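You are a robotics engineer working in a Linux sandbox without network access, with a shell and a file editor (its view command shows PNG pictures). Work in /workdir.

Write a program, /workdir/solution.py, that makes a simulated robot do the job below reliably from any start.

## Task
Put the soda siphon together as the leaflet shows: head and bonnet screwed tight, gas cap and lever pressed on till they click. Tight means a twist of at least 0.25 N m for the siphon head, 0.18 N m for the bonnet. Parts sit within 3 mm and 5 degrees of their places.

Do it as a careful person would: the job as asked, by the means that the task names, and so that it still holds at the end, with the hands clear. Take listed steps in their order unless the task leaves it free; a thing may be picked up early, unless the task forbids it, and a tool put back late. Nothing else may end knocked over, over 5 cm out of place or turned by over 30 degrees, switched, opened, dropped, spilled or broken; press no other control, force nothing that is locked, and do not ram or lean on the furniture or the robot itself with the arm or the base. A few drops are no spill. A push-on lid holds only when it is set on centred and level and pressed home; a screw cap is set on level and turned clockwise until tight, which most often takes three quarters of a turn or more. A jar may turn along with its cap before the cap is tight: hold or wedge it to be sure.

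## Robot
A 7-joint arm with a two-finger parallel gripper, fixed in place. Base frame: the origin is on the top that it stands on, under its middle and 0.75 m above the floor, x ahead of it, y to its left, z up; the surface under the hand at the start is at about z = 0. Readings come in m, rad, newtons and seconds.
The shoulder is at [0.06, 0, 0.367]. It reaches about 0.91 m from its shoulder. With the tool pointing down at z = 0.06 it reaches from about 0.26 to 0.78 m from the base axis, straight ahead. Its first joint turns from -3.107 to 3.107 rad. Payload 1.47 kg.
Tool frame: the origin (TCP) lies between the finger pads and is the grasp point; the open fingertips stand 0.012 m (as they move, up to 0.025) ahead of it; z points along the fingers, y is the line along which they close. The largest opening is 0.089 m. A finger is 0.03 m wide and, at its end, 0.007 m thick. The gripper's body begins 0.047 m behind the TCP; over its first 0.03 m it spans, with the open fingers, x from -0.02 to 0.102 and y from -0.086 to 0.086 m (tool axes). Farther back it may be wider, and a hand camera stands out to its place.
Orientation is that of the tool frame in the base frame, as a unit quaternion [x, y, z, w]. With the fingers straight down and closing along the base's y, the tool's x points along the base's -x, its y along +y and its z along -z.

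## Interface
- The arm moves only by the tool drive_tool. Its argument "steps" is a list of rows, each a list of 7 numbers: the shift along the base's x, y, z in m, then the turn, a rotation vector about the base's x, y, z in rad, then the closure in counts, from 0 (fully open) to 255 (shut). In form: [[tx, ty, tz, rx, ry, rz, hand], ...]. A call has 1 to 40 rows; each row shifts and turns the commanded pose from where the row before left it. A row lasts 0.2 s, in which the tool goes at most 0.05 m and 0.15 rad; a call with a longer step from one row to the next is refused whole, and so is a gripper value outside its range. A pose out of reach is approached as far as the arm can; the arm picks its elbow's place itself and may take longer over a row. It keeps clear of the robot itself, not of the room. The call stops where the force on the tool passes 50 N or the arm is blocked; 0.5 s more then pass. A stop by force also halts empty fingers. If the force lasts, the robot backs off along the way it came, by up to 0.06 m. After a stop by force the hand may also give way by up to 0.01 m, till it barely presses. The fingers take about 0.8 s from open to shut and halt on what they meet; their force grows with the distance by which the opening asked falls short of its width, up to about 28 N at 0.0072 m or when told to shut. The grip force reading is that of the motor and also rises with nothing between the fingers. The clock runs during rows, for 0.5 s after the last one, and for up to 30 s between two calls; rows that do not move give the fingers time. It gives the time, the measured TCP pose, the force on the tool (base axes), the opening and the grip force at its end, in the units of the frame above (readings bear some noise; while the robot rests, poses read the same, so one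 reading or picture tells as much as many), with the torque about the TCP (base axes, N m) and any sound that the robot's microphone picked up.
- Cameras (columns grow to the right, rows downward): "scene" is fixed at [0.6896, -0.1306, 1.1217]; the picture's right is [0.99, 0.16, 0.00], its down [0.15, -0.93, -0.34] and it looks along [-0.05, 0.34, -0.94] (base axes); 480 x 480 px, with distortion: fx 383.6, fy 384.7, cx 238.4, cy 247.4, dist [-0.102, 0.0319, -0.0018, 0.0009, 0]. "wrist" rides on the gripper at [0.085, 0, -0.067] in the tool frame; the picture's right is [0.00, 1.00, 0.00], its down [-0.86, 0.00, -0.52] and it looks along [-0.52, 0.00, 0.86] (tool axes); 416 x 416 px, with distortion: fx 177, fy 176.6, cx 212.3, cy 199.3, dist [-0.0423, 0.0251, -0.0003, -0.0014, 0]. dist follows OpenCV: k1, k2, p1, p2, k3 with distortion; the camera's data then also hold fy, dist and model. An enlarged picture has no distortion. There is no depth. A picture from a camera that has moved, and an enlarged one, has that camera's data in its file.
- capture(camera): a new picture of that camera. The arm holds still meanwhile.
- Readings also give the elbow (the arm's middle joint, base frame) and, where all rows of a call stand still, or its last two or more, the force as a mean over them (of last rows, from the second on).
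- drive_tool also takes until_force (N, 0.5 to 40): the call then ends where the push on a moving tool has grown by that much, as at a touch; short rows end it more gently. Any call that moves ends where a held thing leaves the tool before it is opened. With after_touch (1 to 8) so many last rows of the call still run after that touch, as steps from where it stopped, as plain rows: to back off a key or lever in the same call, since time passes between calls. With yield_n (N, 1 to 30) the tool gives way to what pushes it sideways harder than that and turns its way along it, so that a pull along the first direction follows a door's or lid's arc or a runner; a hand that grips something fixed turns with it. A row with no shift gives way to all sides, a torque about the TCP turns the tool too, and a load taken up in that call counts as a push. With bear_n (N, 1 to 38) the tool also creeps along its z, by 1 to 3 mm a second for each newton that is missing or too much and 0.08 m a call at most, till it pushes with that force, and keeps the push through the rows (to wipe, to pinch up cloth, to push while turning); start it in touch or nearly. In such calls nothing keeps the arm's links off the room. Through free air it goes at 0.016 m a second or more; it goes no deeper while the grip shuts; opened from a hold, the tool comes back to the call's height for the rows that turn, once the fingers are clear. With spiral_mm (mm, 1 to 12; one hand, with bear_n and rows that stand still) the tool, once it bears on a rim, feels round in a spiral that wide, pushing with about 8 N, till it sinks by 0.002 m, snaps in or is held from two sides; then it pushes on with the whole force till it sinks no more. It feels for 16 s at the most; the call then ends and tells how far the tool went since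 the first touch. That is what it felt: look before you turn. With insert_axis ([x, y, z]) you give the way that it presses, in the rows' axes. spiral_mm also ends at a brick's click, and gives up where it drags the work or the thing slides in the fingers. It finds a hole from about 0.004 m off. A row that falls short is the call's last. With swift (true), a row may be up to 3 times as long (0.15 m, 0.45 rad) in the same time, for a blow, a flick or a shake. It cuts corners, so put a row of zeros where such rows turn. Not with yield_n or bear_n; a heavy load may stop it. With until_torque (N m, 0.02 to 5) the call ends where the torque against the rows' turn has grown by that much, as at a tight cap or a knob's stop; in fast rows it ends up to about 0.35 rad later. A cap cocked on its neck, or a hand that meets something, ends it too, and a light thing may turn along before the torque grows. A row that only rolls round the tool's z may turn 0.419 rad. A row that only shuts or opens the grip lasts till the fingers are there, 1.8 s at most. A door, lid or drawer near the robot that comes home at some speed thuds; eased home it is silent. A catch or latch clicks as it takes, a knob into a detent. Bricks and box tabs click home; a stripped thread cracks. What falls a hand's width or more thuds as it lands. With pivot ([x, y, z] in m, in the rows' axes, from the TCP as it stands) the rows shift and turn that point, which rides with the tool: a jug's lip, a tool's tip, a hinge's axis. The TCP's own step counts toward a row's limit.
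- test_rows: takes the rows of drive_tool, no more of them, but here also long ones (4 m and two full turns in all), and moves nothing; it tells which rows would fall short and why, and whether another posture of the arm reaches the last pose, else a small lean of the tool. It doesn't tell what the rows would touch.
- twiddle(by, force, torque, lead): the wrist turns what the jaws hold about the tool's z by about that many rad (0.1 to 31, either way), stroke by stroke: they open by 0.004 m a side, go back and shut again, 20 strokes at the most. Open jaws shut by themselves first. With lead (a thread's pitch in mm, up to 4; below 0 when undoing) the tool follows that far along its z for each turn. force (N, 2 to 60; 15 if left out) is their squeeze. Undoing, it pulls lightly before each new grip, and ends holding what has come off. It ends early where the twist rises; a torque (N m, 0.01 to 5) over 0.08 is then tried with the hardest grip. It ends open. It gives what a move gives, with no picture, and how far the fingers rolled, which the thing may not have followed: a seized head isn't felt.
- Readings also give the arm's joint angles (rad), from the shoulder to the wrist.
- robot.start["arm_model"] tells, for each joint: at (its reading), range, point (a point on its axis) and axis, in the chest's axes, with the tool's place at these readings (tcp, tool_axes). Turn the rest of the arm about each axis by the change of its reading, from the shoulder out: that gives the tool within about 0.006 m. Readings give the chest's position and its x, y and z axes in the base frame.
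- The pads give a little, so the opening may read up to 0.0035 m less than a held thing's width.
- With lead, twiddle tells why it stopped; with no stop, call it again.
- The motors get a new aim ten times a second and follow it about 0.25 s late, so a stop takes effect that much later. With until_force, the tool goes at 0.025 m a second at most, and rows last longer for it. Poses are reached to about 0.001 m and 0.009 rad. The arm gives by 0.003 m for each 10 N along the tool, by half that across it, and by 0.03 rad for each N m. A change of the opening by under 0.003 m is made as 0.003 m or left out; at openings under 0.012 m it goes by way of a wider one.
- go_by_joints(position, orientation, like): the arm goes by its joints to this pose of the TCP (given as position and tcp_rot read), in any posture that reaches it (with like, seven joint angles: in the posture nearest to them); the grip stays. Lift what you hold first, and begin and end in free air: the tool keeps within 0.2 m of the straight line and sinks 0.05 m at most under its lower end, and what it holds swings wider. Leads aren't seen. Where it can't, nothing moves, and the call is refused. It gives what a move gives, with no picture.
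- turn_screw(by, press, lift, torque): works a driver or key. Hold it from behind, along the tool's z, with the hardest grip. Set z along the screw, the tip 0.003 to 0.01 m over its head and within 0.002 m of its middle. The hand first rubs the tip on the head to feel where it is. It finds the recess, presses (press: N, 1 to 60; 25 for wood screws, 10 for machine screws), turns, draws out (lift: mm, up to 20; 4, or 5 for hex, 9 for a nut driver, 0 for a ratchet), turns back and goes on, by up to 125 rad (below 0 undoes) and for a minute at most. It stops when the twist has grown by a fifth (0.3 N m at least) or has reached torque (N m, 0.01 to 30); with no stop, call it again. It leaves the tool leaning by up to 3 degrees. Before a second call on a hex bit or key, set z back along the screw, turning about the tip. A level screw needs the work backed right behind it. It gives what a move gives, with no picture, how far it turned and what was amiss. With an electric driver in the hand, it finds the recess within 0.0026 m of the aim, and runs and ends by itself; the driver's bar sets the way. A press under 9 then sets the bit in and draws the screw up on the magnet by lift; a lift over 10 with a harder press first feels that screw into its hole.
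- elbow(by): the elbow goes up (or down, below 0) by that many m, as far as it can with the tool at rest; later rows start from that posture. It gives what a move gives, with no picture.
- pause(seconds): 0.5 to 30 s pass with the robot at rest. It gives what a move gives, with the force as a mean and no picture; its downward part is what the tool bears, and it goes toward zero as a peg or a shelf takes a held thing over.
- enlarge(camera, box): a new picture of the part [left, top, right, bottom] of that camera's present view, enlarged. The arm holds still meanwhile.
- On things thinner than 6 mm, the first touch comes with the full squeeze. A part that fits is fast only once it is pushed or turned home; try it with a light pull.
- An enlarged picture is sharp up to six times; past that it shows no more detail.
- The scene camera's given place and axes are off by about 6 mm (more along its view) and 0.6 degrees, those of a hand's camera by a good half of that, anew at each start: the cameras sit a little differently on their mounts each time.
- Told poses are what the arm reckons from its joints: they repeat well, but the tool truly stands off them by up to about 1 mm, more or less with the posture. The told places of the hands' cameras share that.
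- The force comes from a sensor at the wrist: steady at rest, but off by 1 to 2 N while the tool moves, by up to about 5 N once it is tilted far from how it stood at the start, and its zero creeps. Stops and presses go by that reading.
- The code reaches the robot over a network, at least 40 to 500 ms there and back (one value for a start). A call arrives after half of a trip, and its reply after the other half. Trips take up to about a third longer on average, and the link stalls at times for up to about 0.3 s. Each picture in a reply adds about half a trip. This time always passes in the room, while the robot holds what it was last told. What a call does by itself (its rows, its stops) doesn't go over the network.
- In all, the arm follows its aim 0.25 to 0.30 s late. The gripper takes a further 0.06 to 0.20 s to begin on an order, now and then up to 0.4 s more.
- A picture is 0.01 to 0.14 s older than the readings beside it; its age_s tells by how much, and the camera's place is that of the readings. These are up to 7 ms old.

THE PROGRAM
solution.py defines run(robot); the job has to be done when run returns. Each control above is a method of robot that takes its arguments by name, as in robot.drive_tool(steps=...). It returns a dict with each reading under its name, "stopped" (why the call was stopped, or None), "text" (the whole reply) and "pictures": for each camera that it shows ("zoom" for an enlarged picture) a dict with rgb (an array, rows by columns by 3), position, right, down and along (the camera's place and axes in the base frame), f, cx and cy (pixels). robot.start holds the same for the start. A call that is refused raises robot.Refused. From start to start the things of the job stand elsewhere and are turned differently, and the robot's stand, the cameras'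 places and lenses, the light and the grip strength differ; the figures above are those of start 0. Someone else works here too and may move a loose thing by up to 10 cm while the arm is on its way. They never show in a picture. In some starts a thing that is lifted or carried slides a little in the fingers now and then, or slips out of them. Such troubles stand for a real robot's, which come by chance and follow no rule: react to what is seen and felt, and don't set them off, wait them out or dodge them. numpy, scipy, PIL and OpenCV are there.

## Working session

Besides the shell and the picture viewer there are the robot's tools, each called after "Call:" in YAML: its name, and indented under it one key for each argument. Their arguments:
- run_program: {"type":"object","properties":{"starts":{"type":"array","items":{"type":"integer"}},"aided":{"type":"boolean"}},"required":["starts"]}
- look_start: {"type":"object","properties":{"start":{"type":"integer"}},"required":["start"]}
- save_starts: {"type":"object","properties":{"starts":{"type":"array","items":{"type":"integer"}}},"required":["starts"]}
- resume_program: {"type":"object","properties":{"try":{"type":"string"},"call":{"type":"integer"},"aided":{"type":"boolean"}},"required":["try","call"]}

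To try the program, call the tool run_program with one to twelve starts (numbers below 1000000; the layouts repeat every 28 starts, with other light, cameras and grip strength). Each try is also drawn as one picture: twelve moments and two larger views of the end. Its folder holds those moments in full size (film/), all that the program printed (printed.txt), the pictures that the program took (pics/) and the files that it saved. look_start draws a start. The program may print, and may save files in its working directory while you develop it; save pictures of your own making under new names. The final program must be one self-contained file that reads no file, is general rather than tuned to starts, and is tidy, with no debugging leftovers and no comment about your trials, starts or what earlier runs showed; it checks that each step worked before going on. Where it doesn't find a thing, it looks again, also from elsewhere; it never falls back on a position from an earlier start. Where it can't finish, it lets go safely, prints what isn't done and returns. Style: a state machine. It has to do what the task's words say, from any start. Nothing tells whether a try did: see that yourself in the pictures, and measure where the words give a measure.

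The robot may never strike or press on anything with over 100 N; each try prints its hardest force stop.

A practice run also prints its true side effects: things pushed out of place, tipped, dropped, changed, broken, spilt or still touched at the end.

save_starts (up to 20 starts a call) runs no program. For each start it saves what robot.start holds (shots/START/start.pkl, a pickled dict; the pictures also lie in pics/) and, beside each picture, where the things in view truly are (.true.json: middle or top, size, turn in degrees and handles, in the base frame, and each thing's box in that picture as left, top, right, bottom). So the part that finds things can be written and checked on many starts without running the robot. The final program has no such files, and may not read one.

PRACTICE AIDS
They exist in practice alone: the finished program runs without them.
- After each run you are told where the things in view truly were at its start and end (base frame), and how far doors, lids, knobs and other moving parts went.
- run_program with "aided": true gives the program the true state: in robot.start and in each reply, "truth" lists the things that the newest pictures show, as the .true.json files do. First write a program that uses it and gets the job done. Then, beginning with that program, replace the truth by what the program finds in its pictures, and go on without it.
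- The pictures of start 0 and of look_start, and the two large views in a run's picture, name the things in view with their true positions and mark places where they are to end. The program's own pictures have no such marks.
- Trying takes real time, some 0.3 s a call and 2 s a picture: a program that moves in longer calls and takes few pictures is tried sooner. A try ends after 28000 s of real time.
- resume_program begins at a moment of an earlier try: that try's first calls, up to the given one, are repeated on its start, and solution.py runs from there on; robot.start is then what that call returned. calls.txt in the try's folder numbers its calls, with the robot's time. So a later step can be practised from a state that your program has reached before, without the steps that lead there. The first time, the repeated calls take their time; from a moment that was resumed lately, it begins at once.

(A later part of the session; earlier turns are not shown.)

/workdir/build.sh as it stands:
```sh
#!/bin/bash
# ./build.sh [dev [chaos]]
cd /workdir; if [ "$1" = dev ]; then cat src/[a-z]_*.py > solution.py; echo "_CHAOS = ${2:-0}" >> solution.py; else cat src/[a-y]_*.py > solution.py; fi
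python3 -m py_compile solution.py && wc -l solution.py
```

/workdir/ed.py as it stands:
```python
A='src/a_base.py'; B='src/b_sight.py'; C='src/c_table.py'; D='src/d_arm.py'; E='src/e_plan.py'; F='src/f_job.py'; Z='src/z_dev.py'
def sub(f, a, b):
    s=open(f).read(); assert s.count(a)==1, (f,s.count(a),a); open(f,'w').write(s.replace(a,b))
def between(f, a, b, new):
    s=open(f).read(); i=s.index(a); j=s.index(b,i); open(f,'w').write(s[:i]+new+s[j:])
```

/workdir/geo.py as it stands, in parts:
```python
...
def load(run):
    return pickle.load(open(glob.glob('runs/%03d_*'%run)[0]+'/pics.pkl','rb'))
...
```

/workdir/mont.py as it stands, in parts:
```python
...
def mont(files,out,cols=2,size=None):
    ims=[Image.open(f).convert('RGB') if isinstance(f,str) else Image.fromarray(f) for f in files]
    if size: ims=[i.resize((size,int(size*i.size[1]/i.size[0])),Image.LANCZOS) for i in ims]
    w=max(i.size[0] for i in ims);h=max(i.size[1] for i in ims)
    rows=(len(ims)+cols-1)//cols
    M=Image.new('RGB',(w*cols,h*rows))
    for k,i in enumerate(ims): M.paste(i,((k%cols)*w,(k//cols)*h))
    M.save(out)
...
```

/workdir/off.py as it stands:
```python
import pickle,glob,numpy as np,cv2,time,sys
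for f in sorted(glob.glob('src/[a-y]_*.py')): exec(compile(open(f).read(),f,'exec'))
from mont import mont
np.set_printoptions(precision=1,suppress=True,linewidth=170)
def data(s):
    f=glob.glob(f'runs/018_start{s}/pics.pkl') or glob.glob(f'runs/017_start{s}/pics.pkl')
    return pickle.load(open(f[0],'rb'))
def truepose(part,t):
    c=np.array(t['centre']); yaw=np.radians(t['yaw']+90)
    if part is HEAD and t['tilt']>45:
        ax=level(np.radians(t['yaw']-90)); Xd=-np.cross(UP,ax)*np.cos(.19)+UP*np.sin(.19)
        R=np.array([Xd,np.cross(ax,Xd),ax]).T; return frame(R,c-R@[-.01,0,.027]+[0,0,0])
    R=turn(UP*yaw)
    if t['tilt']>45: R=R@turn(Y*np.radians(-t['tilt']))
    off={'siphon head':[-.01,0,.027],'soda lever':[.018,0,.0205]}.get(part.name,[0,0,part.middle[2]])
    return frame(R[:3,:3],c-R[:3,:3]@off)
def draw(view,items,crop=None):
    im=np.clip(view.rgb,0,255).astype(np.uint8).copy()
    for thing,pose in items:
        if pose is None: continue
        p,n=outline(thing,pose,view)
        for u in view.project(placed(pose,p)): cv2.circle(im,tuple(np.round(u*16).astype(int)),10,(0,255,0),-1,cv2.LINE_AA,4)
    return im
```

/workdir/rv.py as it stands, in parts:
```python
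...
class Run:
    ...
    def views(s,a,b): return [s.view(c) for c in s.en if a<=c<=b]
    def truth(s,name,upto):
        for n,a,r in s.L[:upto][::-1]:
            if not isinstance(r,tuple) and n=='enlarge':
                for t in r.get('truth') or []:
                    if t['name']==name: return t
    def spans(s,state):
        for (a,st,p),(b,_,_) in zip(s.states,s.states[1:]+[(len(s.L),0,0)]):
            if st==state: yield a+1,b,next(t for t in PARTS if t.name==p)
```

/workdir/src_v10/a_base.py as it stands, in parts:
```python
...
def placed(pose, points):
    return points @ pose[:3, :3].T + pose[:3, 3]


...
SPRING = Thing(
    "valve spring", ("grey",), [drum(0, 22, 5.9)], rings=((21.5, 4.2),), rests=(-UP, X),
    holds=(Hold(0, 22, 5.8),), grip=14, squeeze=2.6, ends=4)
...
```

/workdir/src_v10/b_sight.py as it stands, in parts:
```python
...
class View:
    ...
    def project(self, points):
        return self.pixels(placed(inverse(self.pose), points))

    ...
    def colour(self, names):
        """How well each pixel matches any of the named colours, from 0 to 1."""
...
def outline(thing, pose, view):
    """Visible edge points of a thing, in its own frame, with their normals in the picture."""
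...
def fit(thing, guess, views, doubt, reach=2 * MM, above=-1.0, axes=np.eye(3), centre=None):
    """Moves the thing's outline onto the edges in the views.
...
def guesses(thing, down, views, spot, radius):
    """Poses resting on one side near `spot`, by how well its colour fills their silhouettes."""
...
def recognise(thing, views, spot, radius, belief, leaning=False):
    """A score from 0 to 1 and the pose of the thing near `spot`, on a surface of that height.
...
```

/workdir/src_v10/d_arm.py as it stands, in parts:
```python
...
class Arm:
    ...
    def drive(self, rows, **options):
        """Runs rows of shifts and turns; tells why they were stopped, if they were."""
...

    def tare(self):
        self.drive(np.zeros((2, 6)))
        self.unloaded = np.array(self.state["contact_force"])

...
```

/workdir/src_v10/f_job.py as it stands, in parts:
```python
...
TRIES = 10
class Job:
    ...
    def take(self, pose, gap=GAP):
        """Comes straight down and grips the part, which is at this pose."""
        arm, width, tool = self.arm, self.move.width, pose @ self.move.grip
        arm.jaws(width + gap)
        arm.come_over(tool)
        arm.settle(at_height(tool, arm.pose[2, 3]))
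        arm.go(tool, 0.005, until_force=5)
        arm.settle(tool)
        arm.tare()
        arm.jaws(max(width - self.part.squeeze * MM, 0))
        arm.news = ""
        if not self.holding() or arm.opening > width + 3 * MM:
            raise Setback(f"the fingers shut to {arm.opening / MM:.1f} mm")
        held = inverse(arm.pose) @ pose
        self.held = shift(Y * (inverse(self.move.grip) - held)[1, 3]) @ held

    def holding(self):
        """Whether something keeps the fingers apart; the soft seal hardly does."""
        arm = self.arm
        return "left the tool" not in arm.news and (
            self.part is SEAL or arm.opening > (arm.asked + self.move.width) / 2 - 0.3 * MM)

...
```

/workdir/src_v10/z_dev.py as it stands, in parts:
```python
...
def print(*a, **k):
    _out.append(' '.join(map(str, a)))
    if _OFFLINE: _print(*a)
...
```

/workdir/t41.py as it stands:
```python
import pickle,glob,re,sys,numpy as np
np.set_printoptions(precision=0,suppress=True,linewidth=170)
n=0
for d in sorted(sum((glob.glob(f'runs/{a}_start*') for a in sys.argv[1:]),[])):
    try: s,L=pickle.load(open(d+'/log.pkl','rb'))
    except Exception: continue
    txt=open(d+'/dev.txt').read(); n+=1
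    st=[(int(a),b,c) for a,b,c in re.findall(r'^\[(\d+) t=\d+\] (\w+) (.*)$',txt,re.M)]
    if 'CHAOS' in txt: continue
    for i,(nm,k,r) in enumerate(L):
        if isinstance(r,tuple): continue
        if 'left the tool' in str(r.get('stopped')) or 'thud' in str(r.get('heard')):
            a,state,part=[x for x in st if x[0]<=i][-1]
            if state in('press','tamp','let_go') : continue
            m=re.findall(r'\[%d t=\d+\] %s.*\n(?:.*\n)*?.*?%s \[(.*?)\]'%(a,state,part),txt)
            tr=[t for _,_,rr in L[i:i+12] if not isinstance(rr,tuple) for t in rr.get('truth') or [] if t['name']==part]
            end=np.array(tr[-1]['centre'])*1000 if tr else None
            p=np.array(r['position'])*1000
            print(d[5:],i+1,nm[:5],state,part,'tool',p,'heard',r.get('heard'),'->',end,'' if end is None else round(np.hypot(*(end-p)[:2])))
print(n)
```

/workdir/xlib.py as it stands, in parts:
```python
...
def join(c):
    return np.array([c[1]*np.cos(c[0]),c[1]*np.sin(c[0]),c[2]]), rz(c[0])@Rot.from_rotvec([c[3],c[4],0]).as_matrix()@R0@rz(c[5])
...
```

View /workdir/m.png

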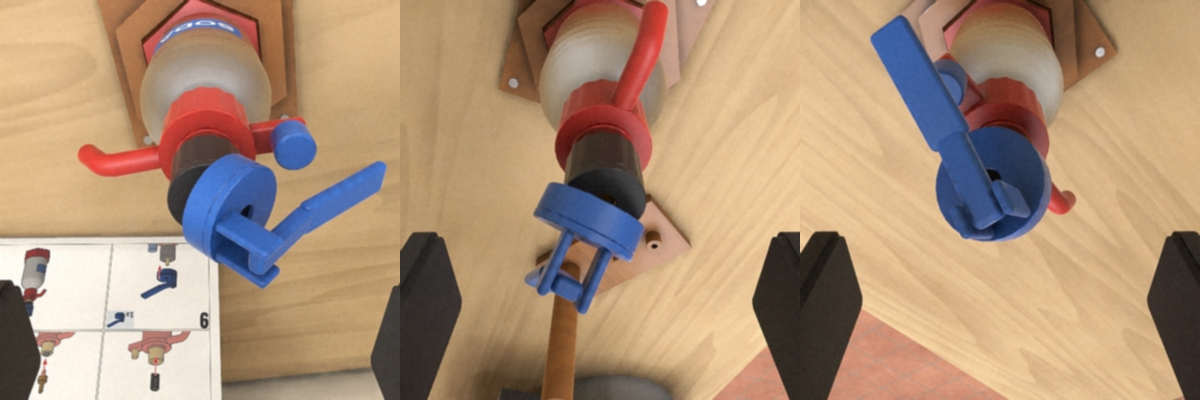

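```bash
cd /workdir && python3 t41.py 031 032 033 034 036 037 | awk '{$2="";$3=""; print}' | sed 's/heard None//; s/_start/_/; s/  */ /g' | cut -c1-110
```

```text
031_31 place neck seal tool [498. 179. 38.] -> [498. 178. 4.] 1
031_33 set_down siphon head tool [649. 312. 268.] heard thud -> [912. 399. 27.] 277
031_42 place neck seal tool [ 405. -143. 38.] -> [ 405. -143. 4.] 0
031_42 set_down siphon head tool [ 377. -301. 215.] heard thud -> [ 205. -450. 24.] 228
031_42 set_down siphon head tool [ 170. -431. 120.] -> [ 234. -454. 20.] 68
031_42 place gas cap tool [ 254. -384. 236.] heard thud -> [ 214. -442. 9.] 70
031_42 set_down gas cap tool [ 266. -334. 191.] heard thud -> [ 329. -243. 8.] 111
031_54 pick neck seal tool [ 37. 390. 28.] -> [449. 295. 195.] 423
033_33 place siphon head tool [599. -91. 63.] -> [592. -87. 27.] 8
033_33 place siphon head tool [620. 99. 192.] -> [631. -13. 20.] 113
033_49 place riser tube tool [404. 319. 379.] heard thud, thud -> [458. 492. 9.] 181
033_49 place valve pin tool [343. 121. 78.] -> [343. 121. 21.] 1
033_49 place valve pin tool [413. 173. 138.] -> [423. 157. 8.] 19
034_53 place neck seal tool [311. 171. 37.] -> [310. 171. 4.] 1
034_53 set_down siphon head tool [697. 399. 91.] -> [689. 390. 19.] 12
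034_53 set_down siphon head tool [513. 77. 107.] -> [309. -64. 20.] 248
034_53 set_down siphon head tool [275. 480. 318.] heard thud -> [302. 227. 20.] 254
034_55 pick neck seal tool [332. 285. 27.] -> [450. 296. 197.] 119
034_57 place soda lever tool [ 260. -378. 175.] heard thud -> [ 163. -437. 17.] 113
034_58 place neck seal tool [401. 135. 264.] -> [420. 243. 4.] 110
034_58 recover neck seal tool [400. 136. 263.] heard thud -> [420. 243. 4.] 109
034_59 place neck seal tool [500. 179. 38.] -> [500. 179. 4.] 0
034_59 pick neck seal tool [500. 179. 27.] -> [450. 295. 178.] 127
034_60 pick neck seal tool [ 452. -198. 28.] -> [ 351. -295. 178.] 140
034_61 set_down siphon head tool [650. 312. 109.] -> [602. 327. 27.] 51
034_61 place valve pin tool [634. 92. 144.] -> [622. 57. 21.] 37
036_76 place bonnet tool [528. 301. 181.] heard thud -> [259. 352. 16.] 274
036_76 set_down bonnet tool [440. 74. 101.] -> [445. -59. 18.] 133
036_76 set_down bonnet tool [402. 196. 74.] -> [362. 193. 16.] 40
036_81 set_down siphon head tool [698. 400. 68.] -> [687. 384. 20.] 19
036_81 place gas cap tool [504. 295. 291.] heard thud -> [627. 159. 8.] 183
036_81 place gas cap tool [608. 203. 131.] -> [546. 140. 8.] 88
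036_81 set_down gas cap tool [579. 28. 57.] -> [662. -12. 8.] 92
037_80 place neck seal tool [328. 121. 42.] -> [329. 121. 4.] 1
037_80 place neck seal tool [328. 120. 48.] -> [329. 120. 4.] 1
037_83 pick neck seal tool [333. 285. 27.] -> [450. 296. 196.] 118
037_84 place riser tube tool [440. 317. 401.] heard thud, thud -> [520. 400. 9.] 116
037_84 pick neck seal tool [579. 116. 27.] -> [601. 294. 194.] 179
037_84 place soda lever tool [514. 90. 109.] -> [442. 162. 17.] 102
037_84 set_down soda lever tool [561. 87. 115.] -> [562. 84. 20.] 3
037_85 set_down siphon head tool [583. -77. 292.] heard thud -> [360. 91. 17.] 279
037_85 place gas cap tool [ 471. -132. 169.] heard thud -> [395. -32. 8.] 126
037_86 pick neck seal tool [457. 278. 27.] -> [386. 110. 178.] 182
037_88 place neck seal tool [ 462. -286. 37.] -> [ 464. -287. 4.] 2
037_88 place neck seal tool [ 463. -287. 41.] -> [ 463. -287. 4.] 0
037_88 pick neck seal tool [ 463. -287. 27.] -> [ 350. -296. 178.] 113
49 
```

```bash
cd /workdir && cat > t58.py <<'E'
import pickle,glob,re,sys,numpy as np
rows=[]
for d in sorted(sum((glob.glob(f'runs/{a}_start*') for a in sys.argv[1:]),[])):
    try: txt=open(d+'/dev.txt').read()
    except Exception: continue
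    for m in re.finditer(r'tilt (\d+)>(\d+) width ([\d.]+) final (\w+).*\n\[\d+ t=\d+\] pick neck seal\n(?:    .*\n)*?    grip ([\d.]+) ([-\d.]+).*\n\[(\d+) t=\d+\] (\w+) neck seal\n((?:[^\[].*\n)*)',txt):
        t0,t1,w,fin,op,gf,c,st,body=m.groups()
        if st=='recover' or float(w)<20: continue
        early='left the tool; ' in body and 'held sups' not in body
        n=len(re.findall('touch',body))
        rows.append((float(op),float(gf),d[5:].replace('_start','_'),t0,st,'LOST' if early else f'n={n}'))
rows.sort()
print('; '.join(f'{r[0]} {r[1]} {r[2]} t{r[3]} {r[5] if r[4]=="place" else "sd "+r[5]}' for r in rows if r[5]!='n=1' and (r[4]=='place' or r[5]=='LOST')))
ok=[r for r in rows if r[5]=='n=1' and r[4]=='place']
print(len(ok),'first-go: opening',np.percentile([r[0] for r in ok],(0,10,50,90,100)),'force',np.percentile([r[1] for r in ok],(0,10,50,90,100)))
E
python3 t58.py 031 032 033 034 036 037 038; python3 - <<'E'
import pickle,re
s,L=pickle.load(open('runs/037_start88/log.pkl','rb')); txt=open('runs/037_start88/dev.txt').read()
for a in re.findall(r'\[(\d+) t=\d+\] place neck seal',txt):
    a=int(a)
    for n,k,r in L[a-2:a+1]: print(n,len(k.get('steps',[])),round(k['steps'][0][6]) if 'steps' in k else '',r['position'][2],r['opening'],r['grip_force'],r['contact_force'],str(r['stopped'])[:50])
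    print()
E
```

```text
20.7 18.7 037_88 t0 LOST; 20.8 17.9 034_53 t0 LOST; 22.0 15.1 031_42 t0 LOST; 22.3 16.6 037_80 t0 LOST; 22.6 13.1 034_59 t0 LOST; 22.8 0.1 031_31 t0 LOST; 22.8 15.1 037_88 t0 LOST; 23.2 12.4 037_80 t0 LOST; 23.7 3.4 034_58 t0 LOST; 23.9 1.9 037_80 t0 n=2; 24.0 3.5 033_47 t0 n=8; 24.3 1.5 031_31 t0 n=2; 24.3 1.6 031_31 t0 n=16; 24.3 2.2 031_31 t0 n=16; 24.3 2.2 038_92 t0 n=2; 24.4 1.7 036_75 t0 n=2; 24.4 1.7 038_91 t0 n=2; 24.4 2.2 031_44 t0 n=4; 24.4 2.3 034_43 t0 n=2; 24.5 1.4 034_55 t0 n=2; 24.5 1.8 036_77 t0 n=2; 24.5 1.9 033_52 t0 n=2; 24.5 2.3 036_80 t0 n=7; 24.6 1.3 038_96 t0 n=7; 24.6 1.7 031_30 t0 n=2; 24.8 1.4 037_87 t0 n=2
44 first-go: opening [23.2 23.9 24.3 24.8 27.6] force [0.   0.53 1.4  2.17 3.7 ]
drive_tool 2 149 0.0269 0.0373 0.1 [0.1, -0.3, 0.0] None
drive_tool 1 187 0.0274 0.0207 18.7 [0.3, -0.2, 0.3] None
drive_tool 2 187 0.0374 0.0232 0.1 [-0.1, -0.1, 0.0] stopped in row 1: the held thing left the tool; th

drive_tool 2 149 0.0272 0.0373 0.1 [0.4, -0.4, 0.3] None
drive_tool 1 187 0.0274 0.0228 15.1 [0.3, -0.5, 0.0] None
drive_tool 4 187 0.041 0.0237 0.1 [0.1, -0.3, 0.1] stopped in row 1: the held thing left the tool; th

drive_tool 2 149 0.0273 0.0373 0.1 [0.1, -0.5, 0.2] None
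drive_tool 1 187 0.0274 0.0239 1.3 [0.3, -0.4, 0.3] stopped in row 1: the held thing left the tool; th
drive_tool 4 187 0.1009 0.0244 1.7 [0.3, -0.4, 0.3] None
```

```bash
cd /workdir && cat > e20.py <<'E'
from ed import *
sub(D,'''    def tare(self):
        self.drive(np.zeros((2, 6)))
''','''    def wait(self):
        self.drive(np.zeros((2, 6)))

    def tare(self):
        self.wait()
''')
sub(F,'''        arm.news = ""
        if not self.holding() or''','''        arm.wait()      # the fingers overshoot on a soft part, which then has to spring back
        arm.news = ""
        if not self.holding() or''')
E
python3 e20.py && ./build.sh dev
```

```text
2006 solution.py
```

Call:
run_program:
  starts: [88,80,53,59,97,98,99,100]
  aided: true

```text
start 88: the program ran to its end; ended at 929 s after 471 calls; force stops 0; side effects: none; picture: runs/039_start88/film.png
truly, at the start (base frame, m): riser tube middle [0.656, -0.268, 0.101], turned -152.0 degrees; neck seal middle [0.464, -0.287, 0.004], turned 104.0 degrees; valve spring middle [0.587, -0.422, 0.011], turned 158.0 degrees; valve pin middle [0.583, -0.154, 0.021], turned -125.0 degrees; siphon head middle [0.013, -0.325, 0.02], turned 116.0 degrees; bonnet middle [0.211, -0.434, 0.014], turned -157.0 degrees; gas cap middle [0.484, -0.175, 0.008], turned 168.0 degrees; soda lever middle [0.121, -0.364, 0.02], turned 27.0 degrees; leaflet middle [0.086, -0.604, 0.133], turned 178.0 degrees; siphon bottle middle [0.35, -0.295, 0.088], turned 180.0 degrees
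truly, at the end (base frame, m): valve pin middle [0.349, -0.295, 0.22], turned -171.0 degrees; siphon head middle [0.347, -0.287, 0.182], turned -162.0 degrees; bonnet middle [0.35, -0.296, 0.212], turned 72.0 degrees; gas cap middle [0.361, -0.332, 0.189], turned 93.0 degrees; soda lever middle [0.355, -0.313, 0.236], turned -163.0 degrees; siphon bottle middle [0.35, -0.296, 0.088], turned 180.0 degrees; peg board middle [0.6, -0.281, 0.084], turned -152.0 degrees
The siphon is put together.
calls 471 t=929 cpu 59

start 80: the program ran to its end; ended at 1986 s after 1132 calls; force stops 0; side effects: none; picture: runs/039_start80/film.png
truly, at the start (base frame, m): riser tube middle [0.247, 0.271, 0.101], turned -14.0 degrees; neck seal middle [0.329, 0.121, 0.004], turned 147.0 degrees; valve pin middle [0.639, 0.114, 0.021], turned 119.0 degrees; siphon head middle [0.698, 0.272, 0.02], turned 78.0 degrees; bonnet middle [0.807, 0.172, 0.014], turned 99.0 degrees; gas cap middle [0.587, -0.01, 0.008], turned 155.0 degrees; soda lever middle [0.809, 0.312, 0.02], turned 68.0 degrees; siphon bottle middle [0.5, 0.245, 0.088], turned 0.0 degrees; peg board middle [0.297, 0.244, 0.084], turned -14.0 degrees
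truly, at the end (base frame, m): valve pin middle [0.501, 0.245, 0.22], turned 101.0 degrees; siphon head middle [0.507, 0.251, 0.182], turned 135.0 degrees; bonnet middle [0.5, 0.245, 0.213], turned 102.0 degrees; gas cap middle [0.394, 0.232, 0.009], turned -31.0 degrees; soda lever middle [0.548, 0.08, 0.02], turned 60.0 degrees; siphon bottle middle [0.5, 0.245, 0.088], turned 0.0 degrees; peg board middle [0.296, 0.243, 0.084], turned -14.0 degrees
valve spring, LOCATE: it is not where it was seen
soda lever, PICK: the fingers shut to 4.0 mm
soda lever, LOCATE: it is not where it was seen
gas cap, CHECK: it is not in its place
gas cap, PLAN: there is no way to take it
gas cap, PLAN: there is no way to take it
gas cap, PLAN: there is no way to take it
gas cap, PLAN: there is no way to take it
gas cap, PLAN: there is no way to take it
gas cap, PLAN: there is no way to take it
gas cap, PICK: the fingers shut to 22.0 mm
gas cap, PLAN: there is no way to take it
gas cap, CHECK: it is not in its place
Not done: gas cap, soda lever
calls 1132 t=1986 cpu 325

start 53: the program ran to its end; ended at 1060 s after 552 calls; force stops 0; side effects: none; picture: runs/039_start53/film.png
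truly, at the start (base frame, m): riser tube middle [0.185, 0.346, 0.101], turned 16.0 degrees; neck seal middle [0.31, 0.171, 0.004], turned 120.0 degrees; valve spring middle [0.434, 0.394, 0.011], turned 66.0 degrees; valve pin middle [0.599, 0.4, 0.021], turned 64.0 degrees; siphon head middle [0.687, 0.38, 0.02], turned 152.0 degrees; bonnet middle [0.442, 0.155, 0.014], turned 163.0 degrees; gas cap middle [0.706, 0.196, 0.008], turned -70.0 degrees; soda lever middle [0.751, 0.091, 0.02], turned -74.0 degrees; peg board middle [0.242, 0.347, 0.084], turned 16.0 degrees; gas cartridge box middle [0.03, 0.645, 0.036], turned 6.0 degrees; siphon bottle middle [0.45, 0.295, 0.088], turned 0.0 degrees
truly, at the end (base frame, m): valve pin middle [0.45, 0.295, 0.22], turned 135.0 degrees; siphon head middle [0.458, 0.298, 0.182], turned 107.0 degrees; bonnet middle [0.45, 0.295, 0.212], turned 169.0 degrees; gas cap middle [0.413, 0.284, 0.189], turned 118.0 degrees; soda lever middle [0.433, 0.29, 0.236], turned 107.0 degrees; siphon bottle middle [0.45, 0.295, 0.088], turned 0.0 degrees; peg board middle [0.242, 0.347, 0.084], turned 16.0 degrees
neck seal, CHECK: it is not home; off by [-0.7 -0.2 -5.8] mm
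neck seal, LOCATE: it is not where it was seen
The siphon is put together.
calls 552 t=1060 cpu 93

start 59: the program ran to its end; ended at 1146 s after 554 calls; force stops 0; side effects: none; picture: runs/039_start59/film.png
truly, at the start (base frame, m): riser tube middle [0.256, 0.459, 0.101], turned -6.0 degrees; neck seal middle [0.499, 0.179, 0.004], turned 87.0 degrees; valve spring middle [0.456, 0.197, 0.011], turned 117.0 degrees; valve pin middle [0.335, 0.212, 0.021], turned -61.0 degrees; siphon head middle [0.643, 0.377, 0.02], turned 133.0 degrees; bonnet middle [0.589, 0.176, 0.014], turned 131.0 degrees; gas cap middle [0.57, 0.231, 0.008], turned 82.0 degrees; soda lever middle [0.735, 0.252, 0.02], turned 65.0 degrees; siphon bottle middle [0.45, 0.295, 0.088], turned 0.0 degrees
truly, at the end (base frame, m): valve pin middle [0.451, 0.295, 0.22], turned 39.0 degrees; siphon head middle [0.459, 0.297, 0.182], turned 102.0 degrees; bonnet middle [0.45, 0.295, 0.212], turned 133.0 degrees; gas cap middle [0.413, 0.287, 0.189], turned -88.0 degrees; soda lever middle [0.433, 0.292, 0.236], turned 101.0 degrees; siphon bottle middle [0.45, 0.295, 0.088], turned 1.0 degrees; peg board middle [0.309, 0.439, 0.084], turned -6.0 degrees
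neck seal, PLACE: a move was cut short (stopped in row 2: the held thing left the tool; the commanded pose is 
soda lever, PICK: it has been moved
soda lever, LOCATE: it is not where it was seen
The siphon is put together.
calls 554 t=1145 cpu 102

start 97: the program ran to its end; ended at 851 s after 481 calls; force stops 0; side effects: none; picture: runs/039_start97/film.png
truly, at the start (base frame, m): riser tube middle [0.263, 0.192, 0.101], turned 11.0 degrees; neck seal middle [0.396, 0.074, 0.004], turned 53.0 degrees; valve spring middle [0.635, 0.16, 0.011], turned 169.0 degrees; valve pin middle [0.337, 0.3, 0.021], turned 44.0 degrees; siphon head middle [0.832, 0.235, 0.02], turned -14.0 degrees; bonnet middle [0.499, 0.057, 0.014], turned -7.0 degrees; gas cap middle [0.43, 0.299, 0.008], turned -104.0 degrees; soda lever middle [0.647, 0.059, 0.02], turned 133.0 degrees; siphon bottle middle [0.55, 0.195, 0.088], turned 0.0 degrees; peg board middle [0.32, 0.187, 0.084], turned 11.0 degrees
truly, at the end (base frame, m): valve pin middle [0.549, 0.195, 0.22], turned 98.0 degrees; siphon head middle [0.559, 0.195, 0.182], turned 88.0 degrees; bonnet middle [0.55, 0.195, 0.212], turned -41.0 degrees; gas cap middle [0.512, 0.196, 0.189], turned 75.0 degrees; soda lever middle [0.532, 0.196, 0.236], turned 88.0 degrees; siphon bottle middle [0.55, 0.195, 0.088], turned 1.0 degrees; leaflet middle [0.708, 0.413, 0.133], turned 4.0 degrees; peg board middle [0.32, 0.187, 0.084], turned 11.0 degrees
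The siphon is put together.
calls 481 t=851 cpu 64

start 98: the program ran to its end; ended at 992 s after 507 calls; force stops 0; side effects: none; picture: runs/039_start98/film.png
truly, at the start (base frame, m): riser tube middle [0.715, -0.374, 0.101], turned -149.0 degrees; neck seal middle [0.405, -0.143, 0.004], turned -102.0 degrees; valve spring middle [0.483, -0.167, 0.011], turned -23.0 degrees; valve pin middle [0.591, -0.317, 0.008], turned -141.0 degrees; siphon head middle [0.312, -0.343, 0.02], turned 92.0 degrees; bonnet middle [0.228, -0.348, 0.014], turned -135.0 degrees; gas cap middle [0.115, -0.396, 0.008], turned -69.0 degrees; soda lever middle [0.253, -0.185, 0.02], turned 141.0 degrees; siphon bottle middle [0.45, -0.295, 0.088], turned 180.0 degrees; leaflet middle [0.207, -0.601, 0.133], turned 174.0 degrees; peg board middle [0.66, -0.389, 0.084], turned -149.0 degrees
truly, at the end (base frame, m): valve pin middle [0.45, -0.294, 0.22], turned 135.0 degrees; siphon head middle [0.454, -0.303, 0.182], turned 28.0 degrees; bonnet middle [0.45, -0.295, 0.212], turned 154.0 degrees; gas cap middle [0.432, -0.261, 0.189], turned 44.0 degrees; soda lever middle [0.441, -0.279, 0.236], turned 27.0 degrees; siphon bottle middle [0.45, -0.295, 0.088], turned 180.0 degrees; peg board middle [0.66, -0.389, 0.084], turned -149.0 degrees; leaflet middle [0.207, -0.601, 0.133], turned 174.0 degrees
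The siphon is put together.
calls 507 t=992 cpu 54

start 99: the program ran to its end; ended at 1010 s after 542 calls; force stops 0; side effects: none; picture: runs/039_start99/film.png
truly, at the start (base frame, m): riser tube middle [0.329, 0.081, 0.101], turned -59.0 degrees; neck seal middle [0.387, -0.133, 0.004], turned 2.0 degrees; valve spring middle [0.376, 0.043, 0.025], turned -33.0 degrees; valve pin middle [0.513, 0.068, 0.021], turned 11.0 degrees; siphon head middle [0.741, -0.236, 0.02], turned 23.0 degrees; bonnet middle [0.574, -0.455, 0.014], turned -98.0 degrees; gas cap middle [0.694, -0.355, 0.008], turned -56.0 degrees; soda lever middle [0.671, -0.156, 0.02], turned 106.0 degrees; siphon bottle middle [0.527, -0.109, 0.088], turned -45.0 degrees; peg board middle [0.344, 0.026, 0.084], turned -59.0 degrees
truly, at the end (base frame, m): valve pin middle [0.528, -0.109, 0.22], turned -122.0 degrees; siphon head middle [0.52, -0.104, 0.182], turned -129.0 degrees; bonnet middle [0.527, -0.11, 0.212], turned -145.0 degrees; gas cap middle [0.557, -0.133, 0.189], turned 39.0 degrees; soda lever middle [0.541, -0.121, 0.236], turned -129.0 degrees; siphon bottle middle [0.527, -0.11, 0.088], turned -45.0 degrees; peg board middle [0.344, 0.026, 0.084], turned -59.0 degrees; leaflet middle [0.906, -0.056, 0.133], turned -39.0 degrees
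riser tube, FIND_BOTTLE: it found no way there; nothing moved
valve spring, PICK: it has been moved
valve spring, LOCATE: it is not where it was seen
The siphon is put together.
calls 542 t=1010 cpu 85

start 100: the program ran to its end; ended at 1382 s after 943 calls; force stops 0; side effects: none; picture: runs/039_start100/film.png
truly, at the start (base frame, m): riser tube middle [0.197, 0.18, 0.101], turned 30.0 degrees; neck seal middle [0.46, 0.377, 0.004], turned -3.0 degrees; valve spring middle [0.316, 0.196, 0.025], turned -65.0 degrees; valve pin middle [0.378, 0.182, 0.021], turned 50.0 degrees; siphon head middle [0.826, 0.14, 0.02], turned -95.0 degrees; bonnet middle [0.501, 0.09, 0.014], turned -49.0 degrees; gas cap middle [0.693, 0.052, 0.008], turned 41.0 degrees; soda lever middle [0.702, 0.255, 0.02], turned -69.0 degrees; siphon bottle middle [0.5, 0.245, 0.088], turned 0.0 degrees; peg board middle [0.252, 0.195, 0.084], turned 30.0 degrees
truly, at the end (base frame, m): valve spring middle [0.618, -0.009, 0.006], turned 90.0 degrees; valve pin middle [0.378, 0.182, 0.021], turned 50.0 degrees; siphon head middle [0.509, 0.246, 0.182], turned 93.0 degrees; bonnet middle [0.501, 0.09, 0.014], turned -49.0 degrees; gas cap middle [0.693, 0.052, 0.008], turned 41.0 degrees; soda lever middle [0.702, 0.255, 0.02], turned -69.0 degrees; siphon bottle middle [0.5, 0.245, 0.088], turned -1.0 degrees; peg board middle [0.253, 0.195, 0.084], turned 31.0 degrees
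valve spring, PLACE: a move was cut short (the held thing left the tool; the commanded pose is now the measure
valve spring, PICK: it has been moved
valve spring, LOCATE: it is not where it was seen
valve spring, LOCATE: it is not where it was seen
valve spring, SET_DOWN: a move was cut short (stopped in row 10: the held thing left the tool; the commanded p
valve spring, LOCATE: it is not where it was seen
valve spring, PICK: the fingers shut to 8.0 mm
valve spring, LOCATE: it is not where it was seen
valve spring, PICK: the fingers shut to 10.0 mm
valve spring, SET_DOWN: a move was cut short (stopped in row 3: the held thing left the tool; the commanded po
Not done: valve spring, valve pin, bonnet, gas cap, soda lever
calls 943 t=1382 cpu 301
```

```bash
cd /workdir
awk '/place siphon head/{f=1} /locate valve spring/{if(f)exit} f' runs/039_start80/dev.txt | cut -c1-175; echo ...; awk '/place bonnet/{f=1} /survey gas cap/{if(f)exit} f' runs/039_start80/dev.txt | cut -c1-165
```

```text
[324 t=550] place siphon head
    held sups [0.77, 0.58, 0.53, 0.56] open 44.0 moved [ 0.2 -0.3 -0.1] before: err [-0.9  0.1 -0.4] lean 0.2/0 yaw 0.5 after: err [-0.7 -0.2 -0.5] lean 0.2/0 yaw 1.2
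    touch True part z 166.8 tool [500.2 244.8 202.3] F [-0.2  0.2  0.1]
[337 t=567] screw siphon head
    roll 5.69 q7 2.621 part z 159.7 F [-3.8 -0.1  4.8] T [-0.04, 0.16, 0.05] 
    grip 44.0 22.5 F [-1.1  0.5  0.4]
    roll 3.24 q7 2.686 part z 158.2 F [-2.8 -0.8  3.7] T [-0.03, 0.0, 0.05] 
    grip 44.0 22.6 F [-0.7  1.3  0.7]
    roll 3.16 q7 2.681 part z 157.1 F [-2.3  0.1  4.4] T [-0.05, -0.03, 0.06] 
    grip 44.0 22.5 F [ 1.5 -0.5  1.3]
    roll 3.16 q7 2.683 part z 155.3 F [-0.9 -0.8  3.6] T [-0.02, -0.06, 0.06] 
    grip 44.0 27.2 F [-0.1  0.7 -0.1]
    roll 3.15 q7 0.394 part z 155.0 F [-0.5 -0.6  0. ] T [0.04, -0.12, 0.02] stopped in row 16: the torque grew by the amount asked; the 
    roll 2.46 q7 0.429 part z 155.1 F [-0.4 -0.3  0.4] T [0.01, -0.05, 0.02] stopped in row 3: the torque grew by the amount asked; the c
[380 t=690] let_go siphon head
[383 t=694] check siphon head
    check siphon head sup 0.82 moved [-0.9 -1.2  0.8] yaw -5.6 err [ 0.8 -0.   0.6] lean 0.3/0 yaw 0.6
...
[497 t=878] place bonnet
    held sups [0.93, 0.94, 0.88, 0.51] open 30.4 moved [-0.5 -0.2 -2.3] before: err [1.7 0.9 1.5] lean 0.4/0 after: err [ 1.1  0.7 -0.8] lean 0.3/0
    touch True part z 200.9 tool [499.8 245.  238. ] F [-1.1 -0.4  0.9]
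[507 t=894] screw bonnet
    roll 5.70 q7 2.749 part z 199.5 F [-2.1  1.1  9.2] T [-0.09, -0.2, 0.05] 
    grip 30.7 27.8 F [0.1 0.1 0.2]
    roll 5.57 q7 2.74 part z 198.0 F [1.2 1.8 8.2] T [-0.08, -0.16, 0.05] 
    grip 30.7 27.6 F [ 0.  -0.1  0. ]
    roll 5.57 q7 2.726 part z 196.7 F [-3.2 -2.   7.3] T [-0.03, -0.01, 0.06] 
    grip 30.7 27.1 F [ 0.  -0.4  0.1]
    roll 5.55 q7 -0.504 part z 196.1 F [-0.9 -0.3  0.7] T [0.05, -0.14, 0.0] stopped in row 7: the torque grew by the amount asked; the c
    roll 3.35 q7 -0.463 part z 196.0 F [-0.6 -0.7  0.5] T [0.03, -0.2, 0.01] stopped in row 3: the torque grew by the amount asked; the c
[545 t=1019] let_go bonnet
[548 t=1023] check bonnet
    check siphon head sup 0.66 moved [ 0.9 -0.5  1.3] yaw -1.3 err [1.7 0.4 1.1] lean 0.1/0 yaw 0.4
    check bonnet sup 0.93 moved [ 0.3 -0.5 -0.1] yaw 0.1 err [0.4 0.1 0.4] lean 0.0/0
[554 t=1033] locate gas cap
    located sup 0.80  err [ 0.9 -0.5 -0.5] lean 0.0/0
[561 t=1043] plan gas cap
    tilt 0>0 width 18.0 final True goal [462.7 246.6 181. ]
[561 t=1043] pick gas cap
    pre-grasp sup 0.99 moved [-0.9  0.1 -0.1] err [-0.  -0.4 -0.6] lean 0.0/0
    grip 18.0 18.3 F [-0.3  0.2  0.3]
[568 t=1055] place gas cap
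    held sups [0.88, 0.61, 0.59, 0.59] open 18.0 moved [ 0.3 -0.1  0.5] before: err [-1.1  0.4 -0.1] lean 0.1/0 after: err [-0.8  0.3  0.4] lean 0.1/0
    touch True part z 190.6 tool [462.8 246.6 224.9] F [ 0.4  0.  -0.5]
    touch True part z 187.4 tool [464.6 246.9 221.7] F [1.4 0.3 0.4]
    touch True part z 187.3 tool [464.5 246.8 221.6] F [1.3 0.4 0.9]
    touch True part z 194.2 tool [462.4 248.2 228.5] F [ 0.2 -0.3  0.7]
    touch True part z 194.3 tool [462.5 248.5 228.6] F [0.1 0.1 0.4]
    touch True part z 194.5 tool [461.2 247.2 228.8] F [0.7 0.1 1.3]
    touch True part z 194.4 tool [461.8 245.7 228.7] F [0.4 0.  0.2]
    touch True part z 194.1 tool [462.7 246.1 228.4] F [ 0.5 -0.1  1.2]
    touch True part z 187.4 tool [465.2 246.9 221.7] F [0.3 0.5 1.1]
    touch True part z 187.1 tool [464.8 246.8 221.4] F [1.3 0.9 1. ]
    touch True part z 186.9 tool [465.6 247.7 221.2] F [ 1.3 -0.8  0.3]
    touch True part z 186.3 tool [464.9 247.9 220.6] F [ 1.4 -0.6  0.4]
[631 t=1131] press gas cap
    touch True  tool [462.4 247.2 230.5] F [-0.1  0.1  0.5]
    bear F [ 0.  -0.6  3.2]  open 0.0
    bear F [-0.7 -0.4  6.4]  open 0.0
    bear F [-0.8 -1.   8.2]  open 0.0
    bear F [-1.2 -0.5 10.9]  open 0.0
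    bear F [-1.8  0.  14. ]  open 0.0
    bear F [ 0.9  1.6 14.4]  open 0.0
    bear F [ 1.5  2.5 16.6]  open 0.0
    bear F [ 1.5  1.4 19.2]  open 0.0
    bear F [-1.8  0.1 23.7]  open 0.0
    bear F [-3.6 -0.9 27.3]  open 0.0
    bear F [-5.2 -0.6 30.9]  open 0.0
    bear F [-7.5 -2.1 35.4]  open 0.0
    bear F [-7.3 -2.6 37.7]  open 0.0
    bear F [-7.8 -1.4 39.1]  open 0.0
    bear F [-7.9 -1.7 41.9]  open 0.0
    bear F [-7.4 -0.8 44.2]  open 0.0
    bear F [-8.8 -1.1 46.3]  open 0.0
      heard thud at call 658
[658 t=1170] let_go gas cap
[660 t=1173] check gas cap
    check siphon head sup 0.42 moved [-0.8 -0.3  3.7] yaw 0.9 err [ 2.6 -6.2  3.5] lean 0.0/0 yaw -46.8
    check gas cap sup 0.26 moved [-0.6  1.6  1.9] yaw -0.1 err [ 64.8 -14.5 181.4] lean 0.0/87
gas cap, CHECK: it is not in its place
[667 t=1183] recover gas cap
```

```bash
cd /workdir
awk '/locate valve spring/{f=1} f' runs/039_start100/dev.txt | grep -v "recover\|^\[.* plan" | sed 's/ | valve pin.*//; s/valve spring//; s/; the commanded.*//' | cut -c1-170
```

```text
[240 t=442] locate 
    located sup 0.52  err [-0.6 -1.5  0. ] lean 0.1/0
    tilt 0>0 width 11.6 final True goal [500.5 244.5 197. ]
[247 t=454] pick 
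    pre-grasp sup 0.76 moved [-1.8  1.5 -0.1] err [-2.3 -0.  -0. ] lean 0.1/0
    grip 12.0 18.3 F [0.1 0.2 0. ]
[255 t=465] place 
      heard thud at call 258
, PLACE: a move was cut short (the held thing left the tool
[261 t=473] survey 
     [412.4 321.4] e3
[346 t=573] locate 
    located sup 0.34  err [-0.6 -0.8  0.8] lean 94.8/90
    tilt 5>0 width 11.6 final False goal [375.9 444.5   5.9]
[353 t=590] pick 
    pre-grasp sup 0.59 moved [ 0.9  0.1 -0. ] err [ 0.3 -0.7  0.8] lean 94.9/90
    grip 11.6 18.8 F [-0.2  0.   0.2]
[361 t=609] set_down 
    held sups [0.55, 0.62, 0.72, 0.75] open 11.6 moved [ 0.1  0.2 -0.5] before: err [-0.4 -0.9  0.5] lean 90.2/95 after: err [-0.3 -0.8  0. ] lean 90.3/95
    touch True part z 6.3 tool [372.7 449.4  27.5] F [-0.1  0.1  0.2]
[372 t=626] locate 
    located sup 0.38  err [ 0.7 -0.9  1. ] lean 95.9/90
    tilt 36>60 width 11.6 final False goal [248.4 392.    9. ]
[378 t=634] pick 
    pre-grasp sup 0.01 moved [ 0.  -0.2  0. ] err [ 53.7 -12.2   1. ] lean 95.9/90
, PICK: it has been moved
[381 t=640] locate 
    located sup 0.00  err [-317. -467.    5.] lean 0.0/90
, LOCATE: it is not where it was seen
[388 t=651] survey 
     [321.4 459. ] e9
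[488 t=781] locate 
    located sup 0.34  err [-0.  -0.8  0.7] lean 94.2/90
    tilt 34>60 width 11.6 final False goal [584.4 -28.    9. ]
[495 t=798] pick 
    pre-grasp sup 0.59 moved [ 0.8 -1.1 -0. ] err [ 0.8 -1.9  0.6] lean 94.2/90
    grip 11.6 18.5 F [0.  0.1 0. ]
[503 t=810] set_down 
    held sups [0.7, 0.69, 0.62, 0.63] open 11.6 moved [-0.3 -0.1 -0.5] before: err [-7.   1.3 -2.1] lean 0.2/174 after: err [-7.3  1.2 -2.6] lean 0.2/174
    touch True part z 4.3 tool [559.1 -28.7  24. ] F [0.6 0.6 0.5]
[515 t=828] locate 
    located sup 0.23  err [-4.6  0.5  5. ] lean 0.1/90
, LOCATE: it is not where it was seen
[524 t=842] survey 
     [605.9 -43.5] e2
[540 t=857] locate 
    located sup 0.42  err [-1.5 -0.9 -0. ] lean 90.4/90
    tilt 30>60 width 11.6 final False goal [384.4 440.    9. ]
[547 t=881] pick 
    pre-grasp sup 0.63 moved [-0.4  0.2 -0.1] err [-1.9 -0.6 -0.1] lean 90.4/90
    grip 11.6 18.1 F [ 0.  -0.1  0.3]
[557 t=897] set_down 
      heard thud at call 562
, SET_DOWN: a move was cut short (stopped in row 10: the held thing left the tool
[565 t=910] survey 
     [338.  416.6] e5
[664 t=1031] locate 
    located sup 0.30  err [ 0.7 -1.3  0.4] lean 92.4/90
, LOCATE: it is not where it was seen
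[671 t=1047] survey 
     [335.3 413.1] e8
[769 t=1149] locate 
    located sup 0.37  err [ 0.8 -0.8  0.5] lean 93.4/90
    tilt 33>60 width 11.6 final False goal [206.4 368.    9. ]
[776 t=1163] pick 
    pre-grasp sup 0.59 moved [ 0.4  0.1 -0. ] err [ 1.3 -0.8  0.5] lean 93.4/90
    grip 8.0 0.3 F [ 0.2 -0.3  0.8]
, PICK: the fingers shut to 8.0 mm
[790 t=1186] locate 
    located sup 0.29  err [ 2.2 -0.4  5. ] lean 0.1/90
, LOCATE: it is not where it was seen
[799 t=1199] survey 
     [341.8 421.4] e4
[898 t=1304] locate 
    located sup 0.31  err [ 1.8 -0.   5. ] lean 0.3/90
    tilt 0>0 width 11.6 final True goal [500.5 244.5 197. ]
[905 t=1317] pick 
    pre-grasp sup 0.60 moved [ 1.   0.1 -0. ] err [2.8 0.1 5. ] lean 0.2/90
    grip 10.0 0.0 F [ 0.  -0.1 -0.2]
, PICK: the fingers shut to 10.0 mm
[916 t=1336] locate 
    located sup 0.34  err [-0.2 -1.1  0.1] lean 91.3/90
    tilt 31>60 width 11.6 final False goal [584.4 -28.    9. ]
[922 t=1345] pick 
    pre-grasp sup 0.64 moved [ 0.1 -0.1 -0. ] err [-0.1 -1.2  0.1] lean 91.2/90
    grip 11.6 17.6 F [0. 0. 0.]
[931 t=1361] set_down 
, SET_DOWN: a move was cut short (stopped in row 3: the held thing left the tool
Not done: , valve pin, bonnet, gas cap, soda lever
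calls 943 t=1382 cpu 301
```

```bash
cd /workdir
python3 - <<'E'
from rv import *
r=Run('039_start100'); ims=[]
for a,b,p in r.spans('locate'):
    if a in (665,899):
        vs=r.views(a,b); t=r.truth('valve spring',b); spot=np.array([*t['centre'][:2],0])
        s,pose=recognise(SPRING,vs,spot,0.014,lambda p:1)
        for d in SPRING.rests:
            l,g=guesses(SPRING,d,vs,spot,0.014)[0]; print(a,d,'likeness %.2f'%l,'support %.2f'%fit(SPRING,g,vs,(5e-3,5e-3,1e-3,.06,.06,.2))[1])
        for v in vs:
            im=np.uint8(np.clip(v.rgb,0,255)).copy(); c=np.uint8(255*v.colour(SPRING.colours))
            for q in v.project(placed(pose,outline(SPRING,pose,v)[0])): cv2.circle(im,tuple(np.int32(q)),1,(255,0,0),-1)
            ims+=[im,np.dstack([c]*3)]
mont(ims,'m.png',6,210)
E
```

```text
665 [-0. -0. -1.] likeness 0.35 support 0.51
665 [1. 0. 0.] likeness 0.47 support 0.49
899 [-0. -0. -1.] likeness 0.35 support 0.49
899 [1. 0. 0.] likeness 0.48 support 0.47
```

View /workdir/m.png

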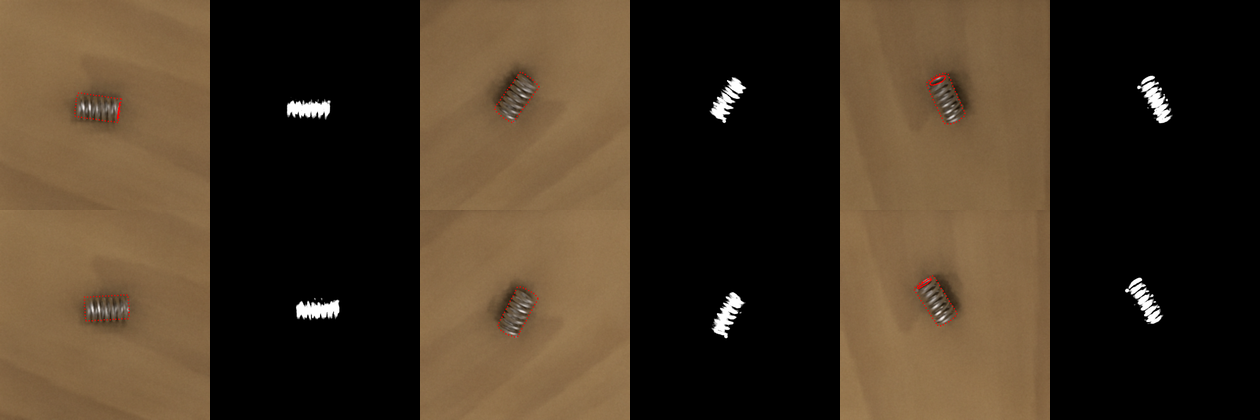

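```bash
cd /workdir && python3 - <<'E'
import pickle,re,glob
for d in sorted(glob.glob('runs/039*')):
    s,L=pickle.load(open(d+'/log.pkl','rb')); txt=open(d+'/dev.txt').read()
    for a in re.findall(r'\[(\d+) t=\d+\] (?:place|set_down) neck seal',txt):
        a=int(a)
        print(d[-8:],' | '.join(f"z{r['position'][2]*1000:.1f} o{r['opening']*1000:.1f} f{r['grip_force']}"+(' LEFT' if 'left' in str(r['stopped']) else '') for n,k,r in L[a-2:a+3] if not isinstance(r,tuple)))
E
grep -A14 "place neck seal" runs/039_start53/dev.txt | head -12 | cut -c1-170
```

```text
start100 z27.9 o24.8 f2.5 | z27.9 o24.8 f2.3 | z54.2 o24.8 f2.3 | z321.6 o24.8 f2.8 | z241.7 o24.8 f1.9
_start53 z27.3 o24.4 f1.5 | z27.3 o24.4 f1.2 | z54.7 o24.4 f1.2 | z134.9 o24.4 f1.5 | z201.3 o24.4 f1.2
_start53 z31.9 o24.8 f1.7 LEFT | z31.9 o24.4 f1.8 | z58.8 o24.4 f1.3 | z59.6 o24.4 f1.4 | z299.5 o24.4 f2.4
_start53 z27.8 o24.4 f0.3 | z27.8 o24.4 f0.3 | z54.2 o24.4 f0.3 | z282.2 o24.4 f0.4 | z241.0 o24.4 f0.3
_start59 z27.4 o22.6 f13.0 | z27.3 o25.0 f1.2 LEFT | z54.1 o24.2 f0.1 LEFT | z54.0 o37.1 f0.2 | z142.1 o37.1 f0.0
_start59 z27.7 o24.6 f1.6 | z27.7 o24.6 f1.8 | z54.3 o24.6 f2.1 | z94.3 o24.6 f2.1 | z222.2 o24.6 f2.1
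_start80 z27.8 o26.0 f0.1 LEFT | z27.8 o23.9 f2.3 | z54.7 o23.9 f2.2 | z95.3 o23.9 f2.6 | z186.7 o23.9 f1.9
_start88 z27.1 o22.3 f18.7 | z26.9 o26.0 f0.0 LEFT | z56.9 o23.9 f2.2 | z138.0 o24.4 f2.3 | z280.9 o23.9 f2.2
_start97 z27.4 o23.9 f1.5 | z27.4 o23.9 f1.5 | z54.2 o23.9 f1.6 | z94.2 o23.9 f1.0 | z189.4 o23.9 f1.3
_start98 z26.9 o32.9 f1.5 LEFT | z27.0 o24.5 f1.5 | z54.4 o24.5 f2.0 | z93.2 o24.5 f1.0 | z193.6 o24.5 f1.2
_start99 z27.4 o24.8 f2.1 | z27.4 o24.8 f1.4 | z54.1 o24.8 f1.5 | z135.3 o24.8 f1.5 | z218.1 o24.8 f2.0
[102 t=185] place neck seal
      heard thud at call 106
    held sups [0.07, 0.14, 0.15, 0.17] open 23.8 moved [0. 0. 0.] before: err [  81.1 -395.   213.9] lean 0.0/0 after: err [  81.1 -395.   213.9] lean 0.0/0
    touch False part z 172.3 tool [450.9 295.  199.6] F [-0.3 -0.1  0.4]
[112 t=199] tamp neck seal
    touch False  tool [450.9 295.5 201.4] F [-0.3 -0.3  0.7]
[117 t=207] let_go neck seal
[119 t=210] check neck seal
    check neck seal sup 0.49 moved [-0.5 -0.5 -5.8] yaw 0.0 err [  80.3 -395.4  168.2] lean 0.0/0
neck seal, CHECK: it is not home; off by [-0.7 -0.2 -5.8] mm
[125 t=219] recover neck seal
[125 t=219] plan neck seal
```

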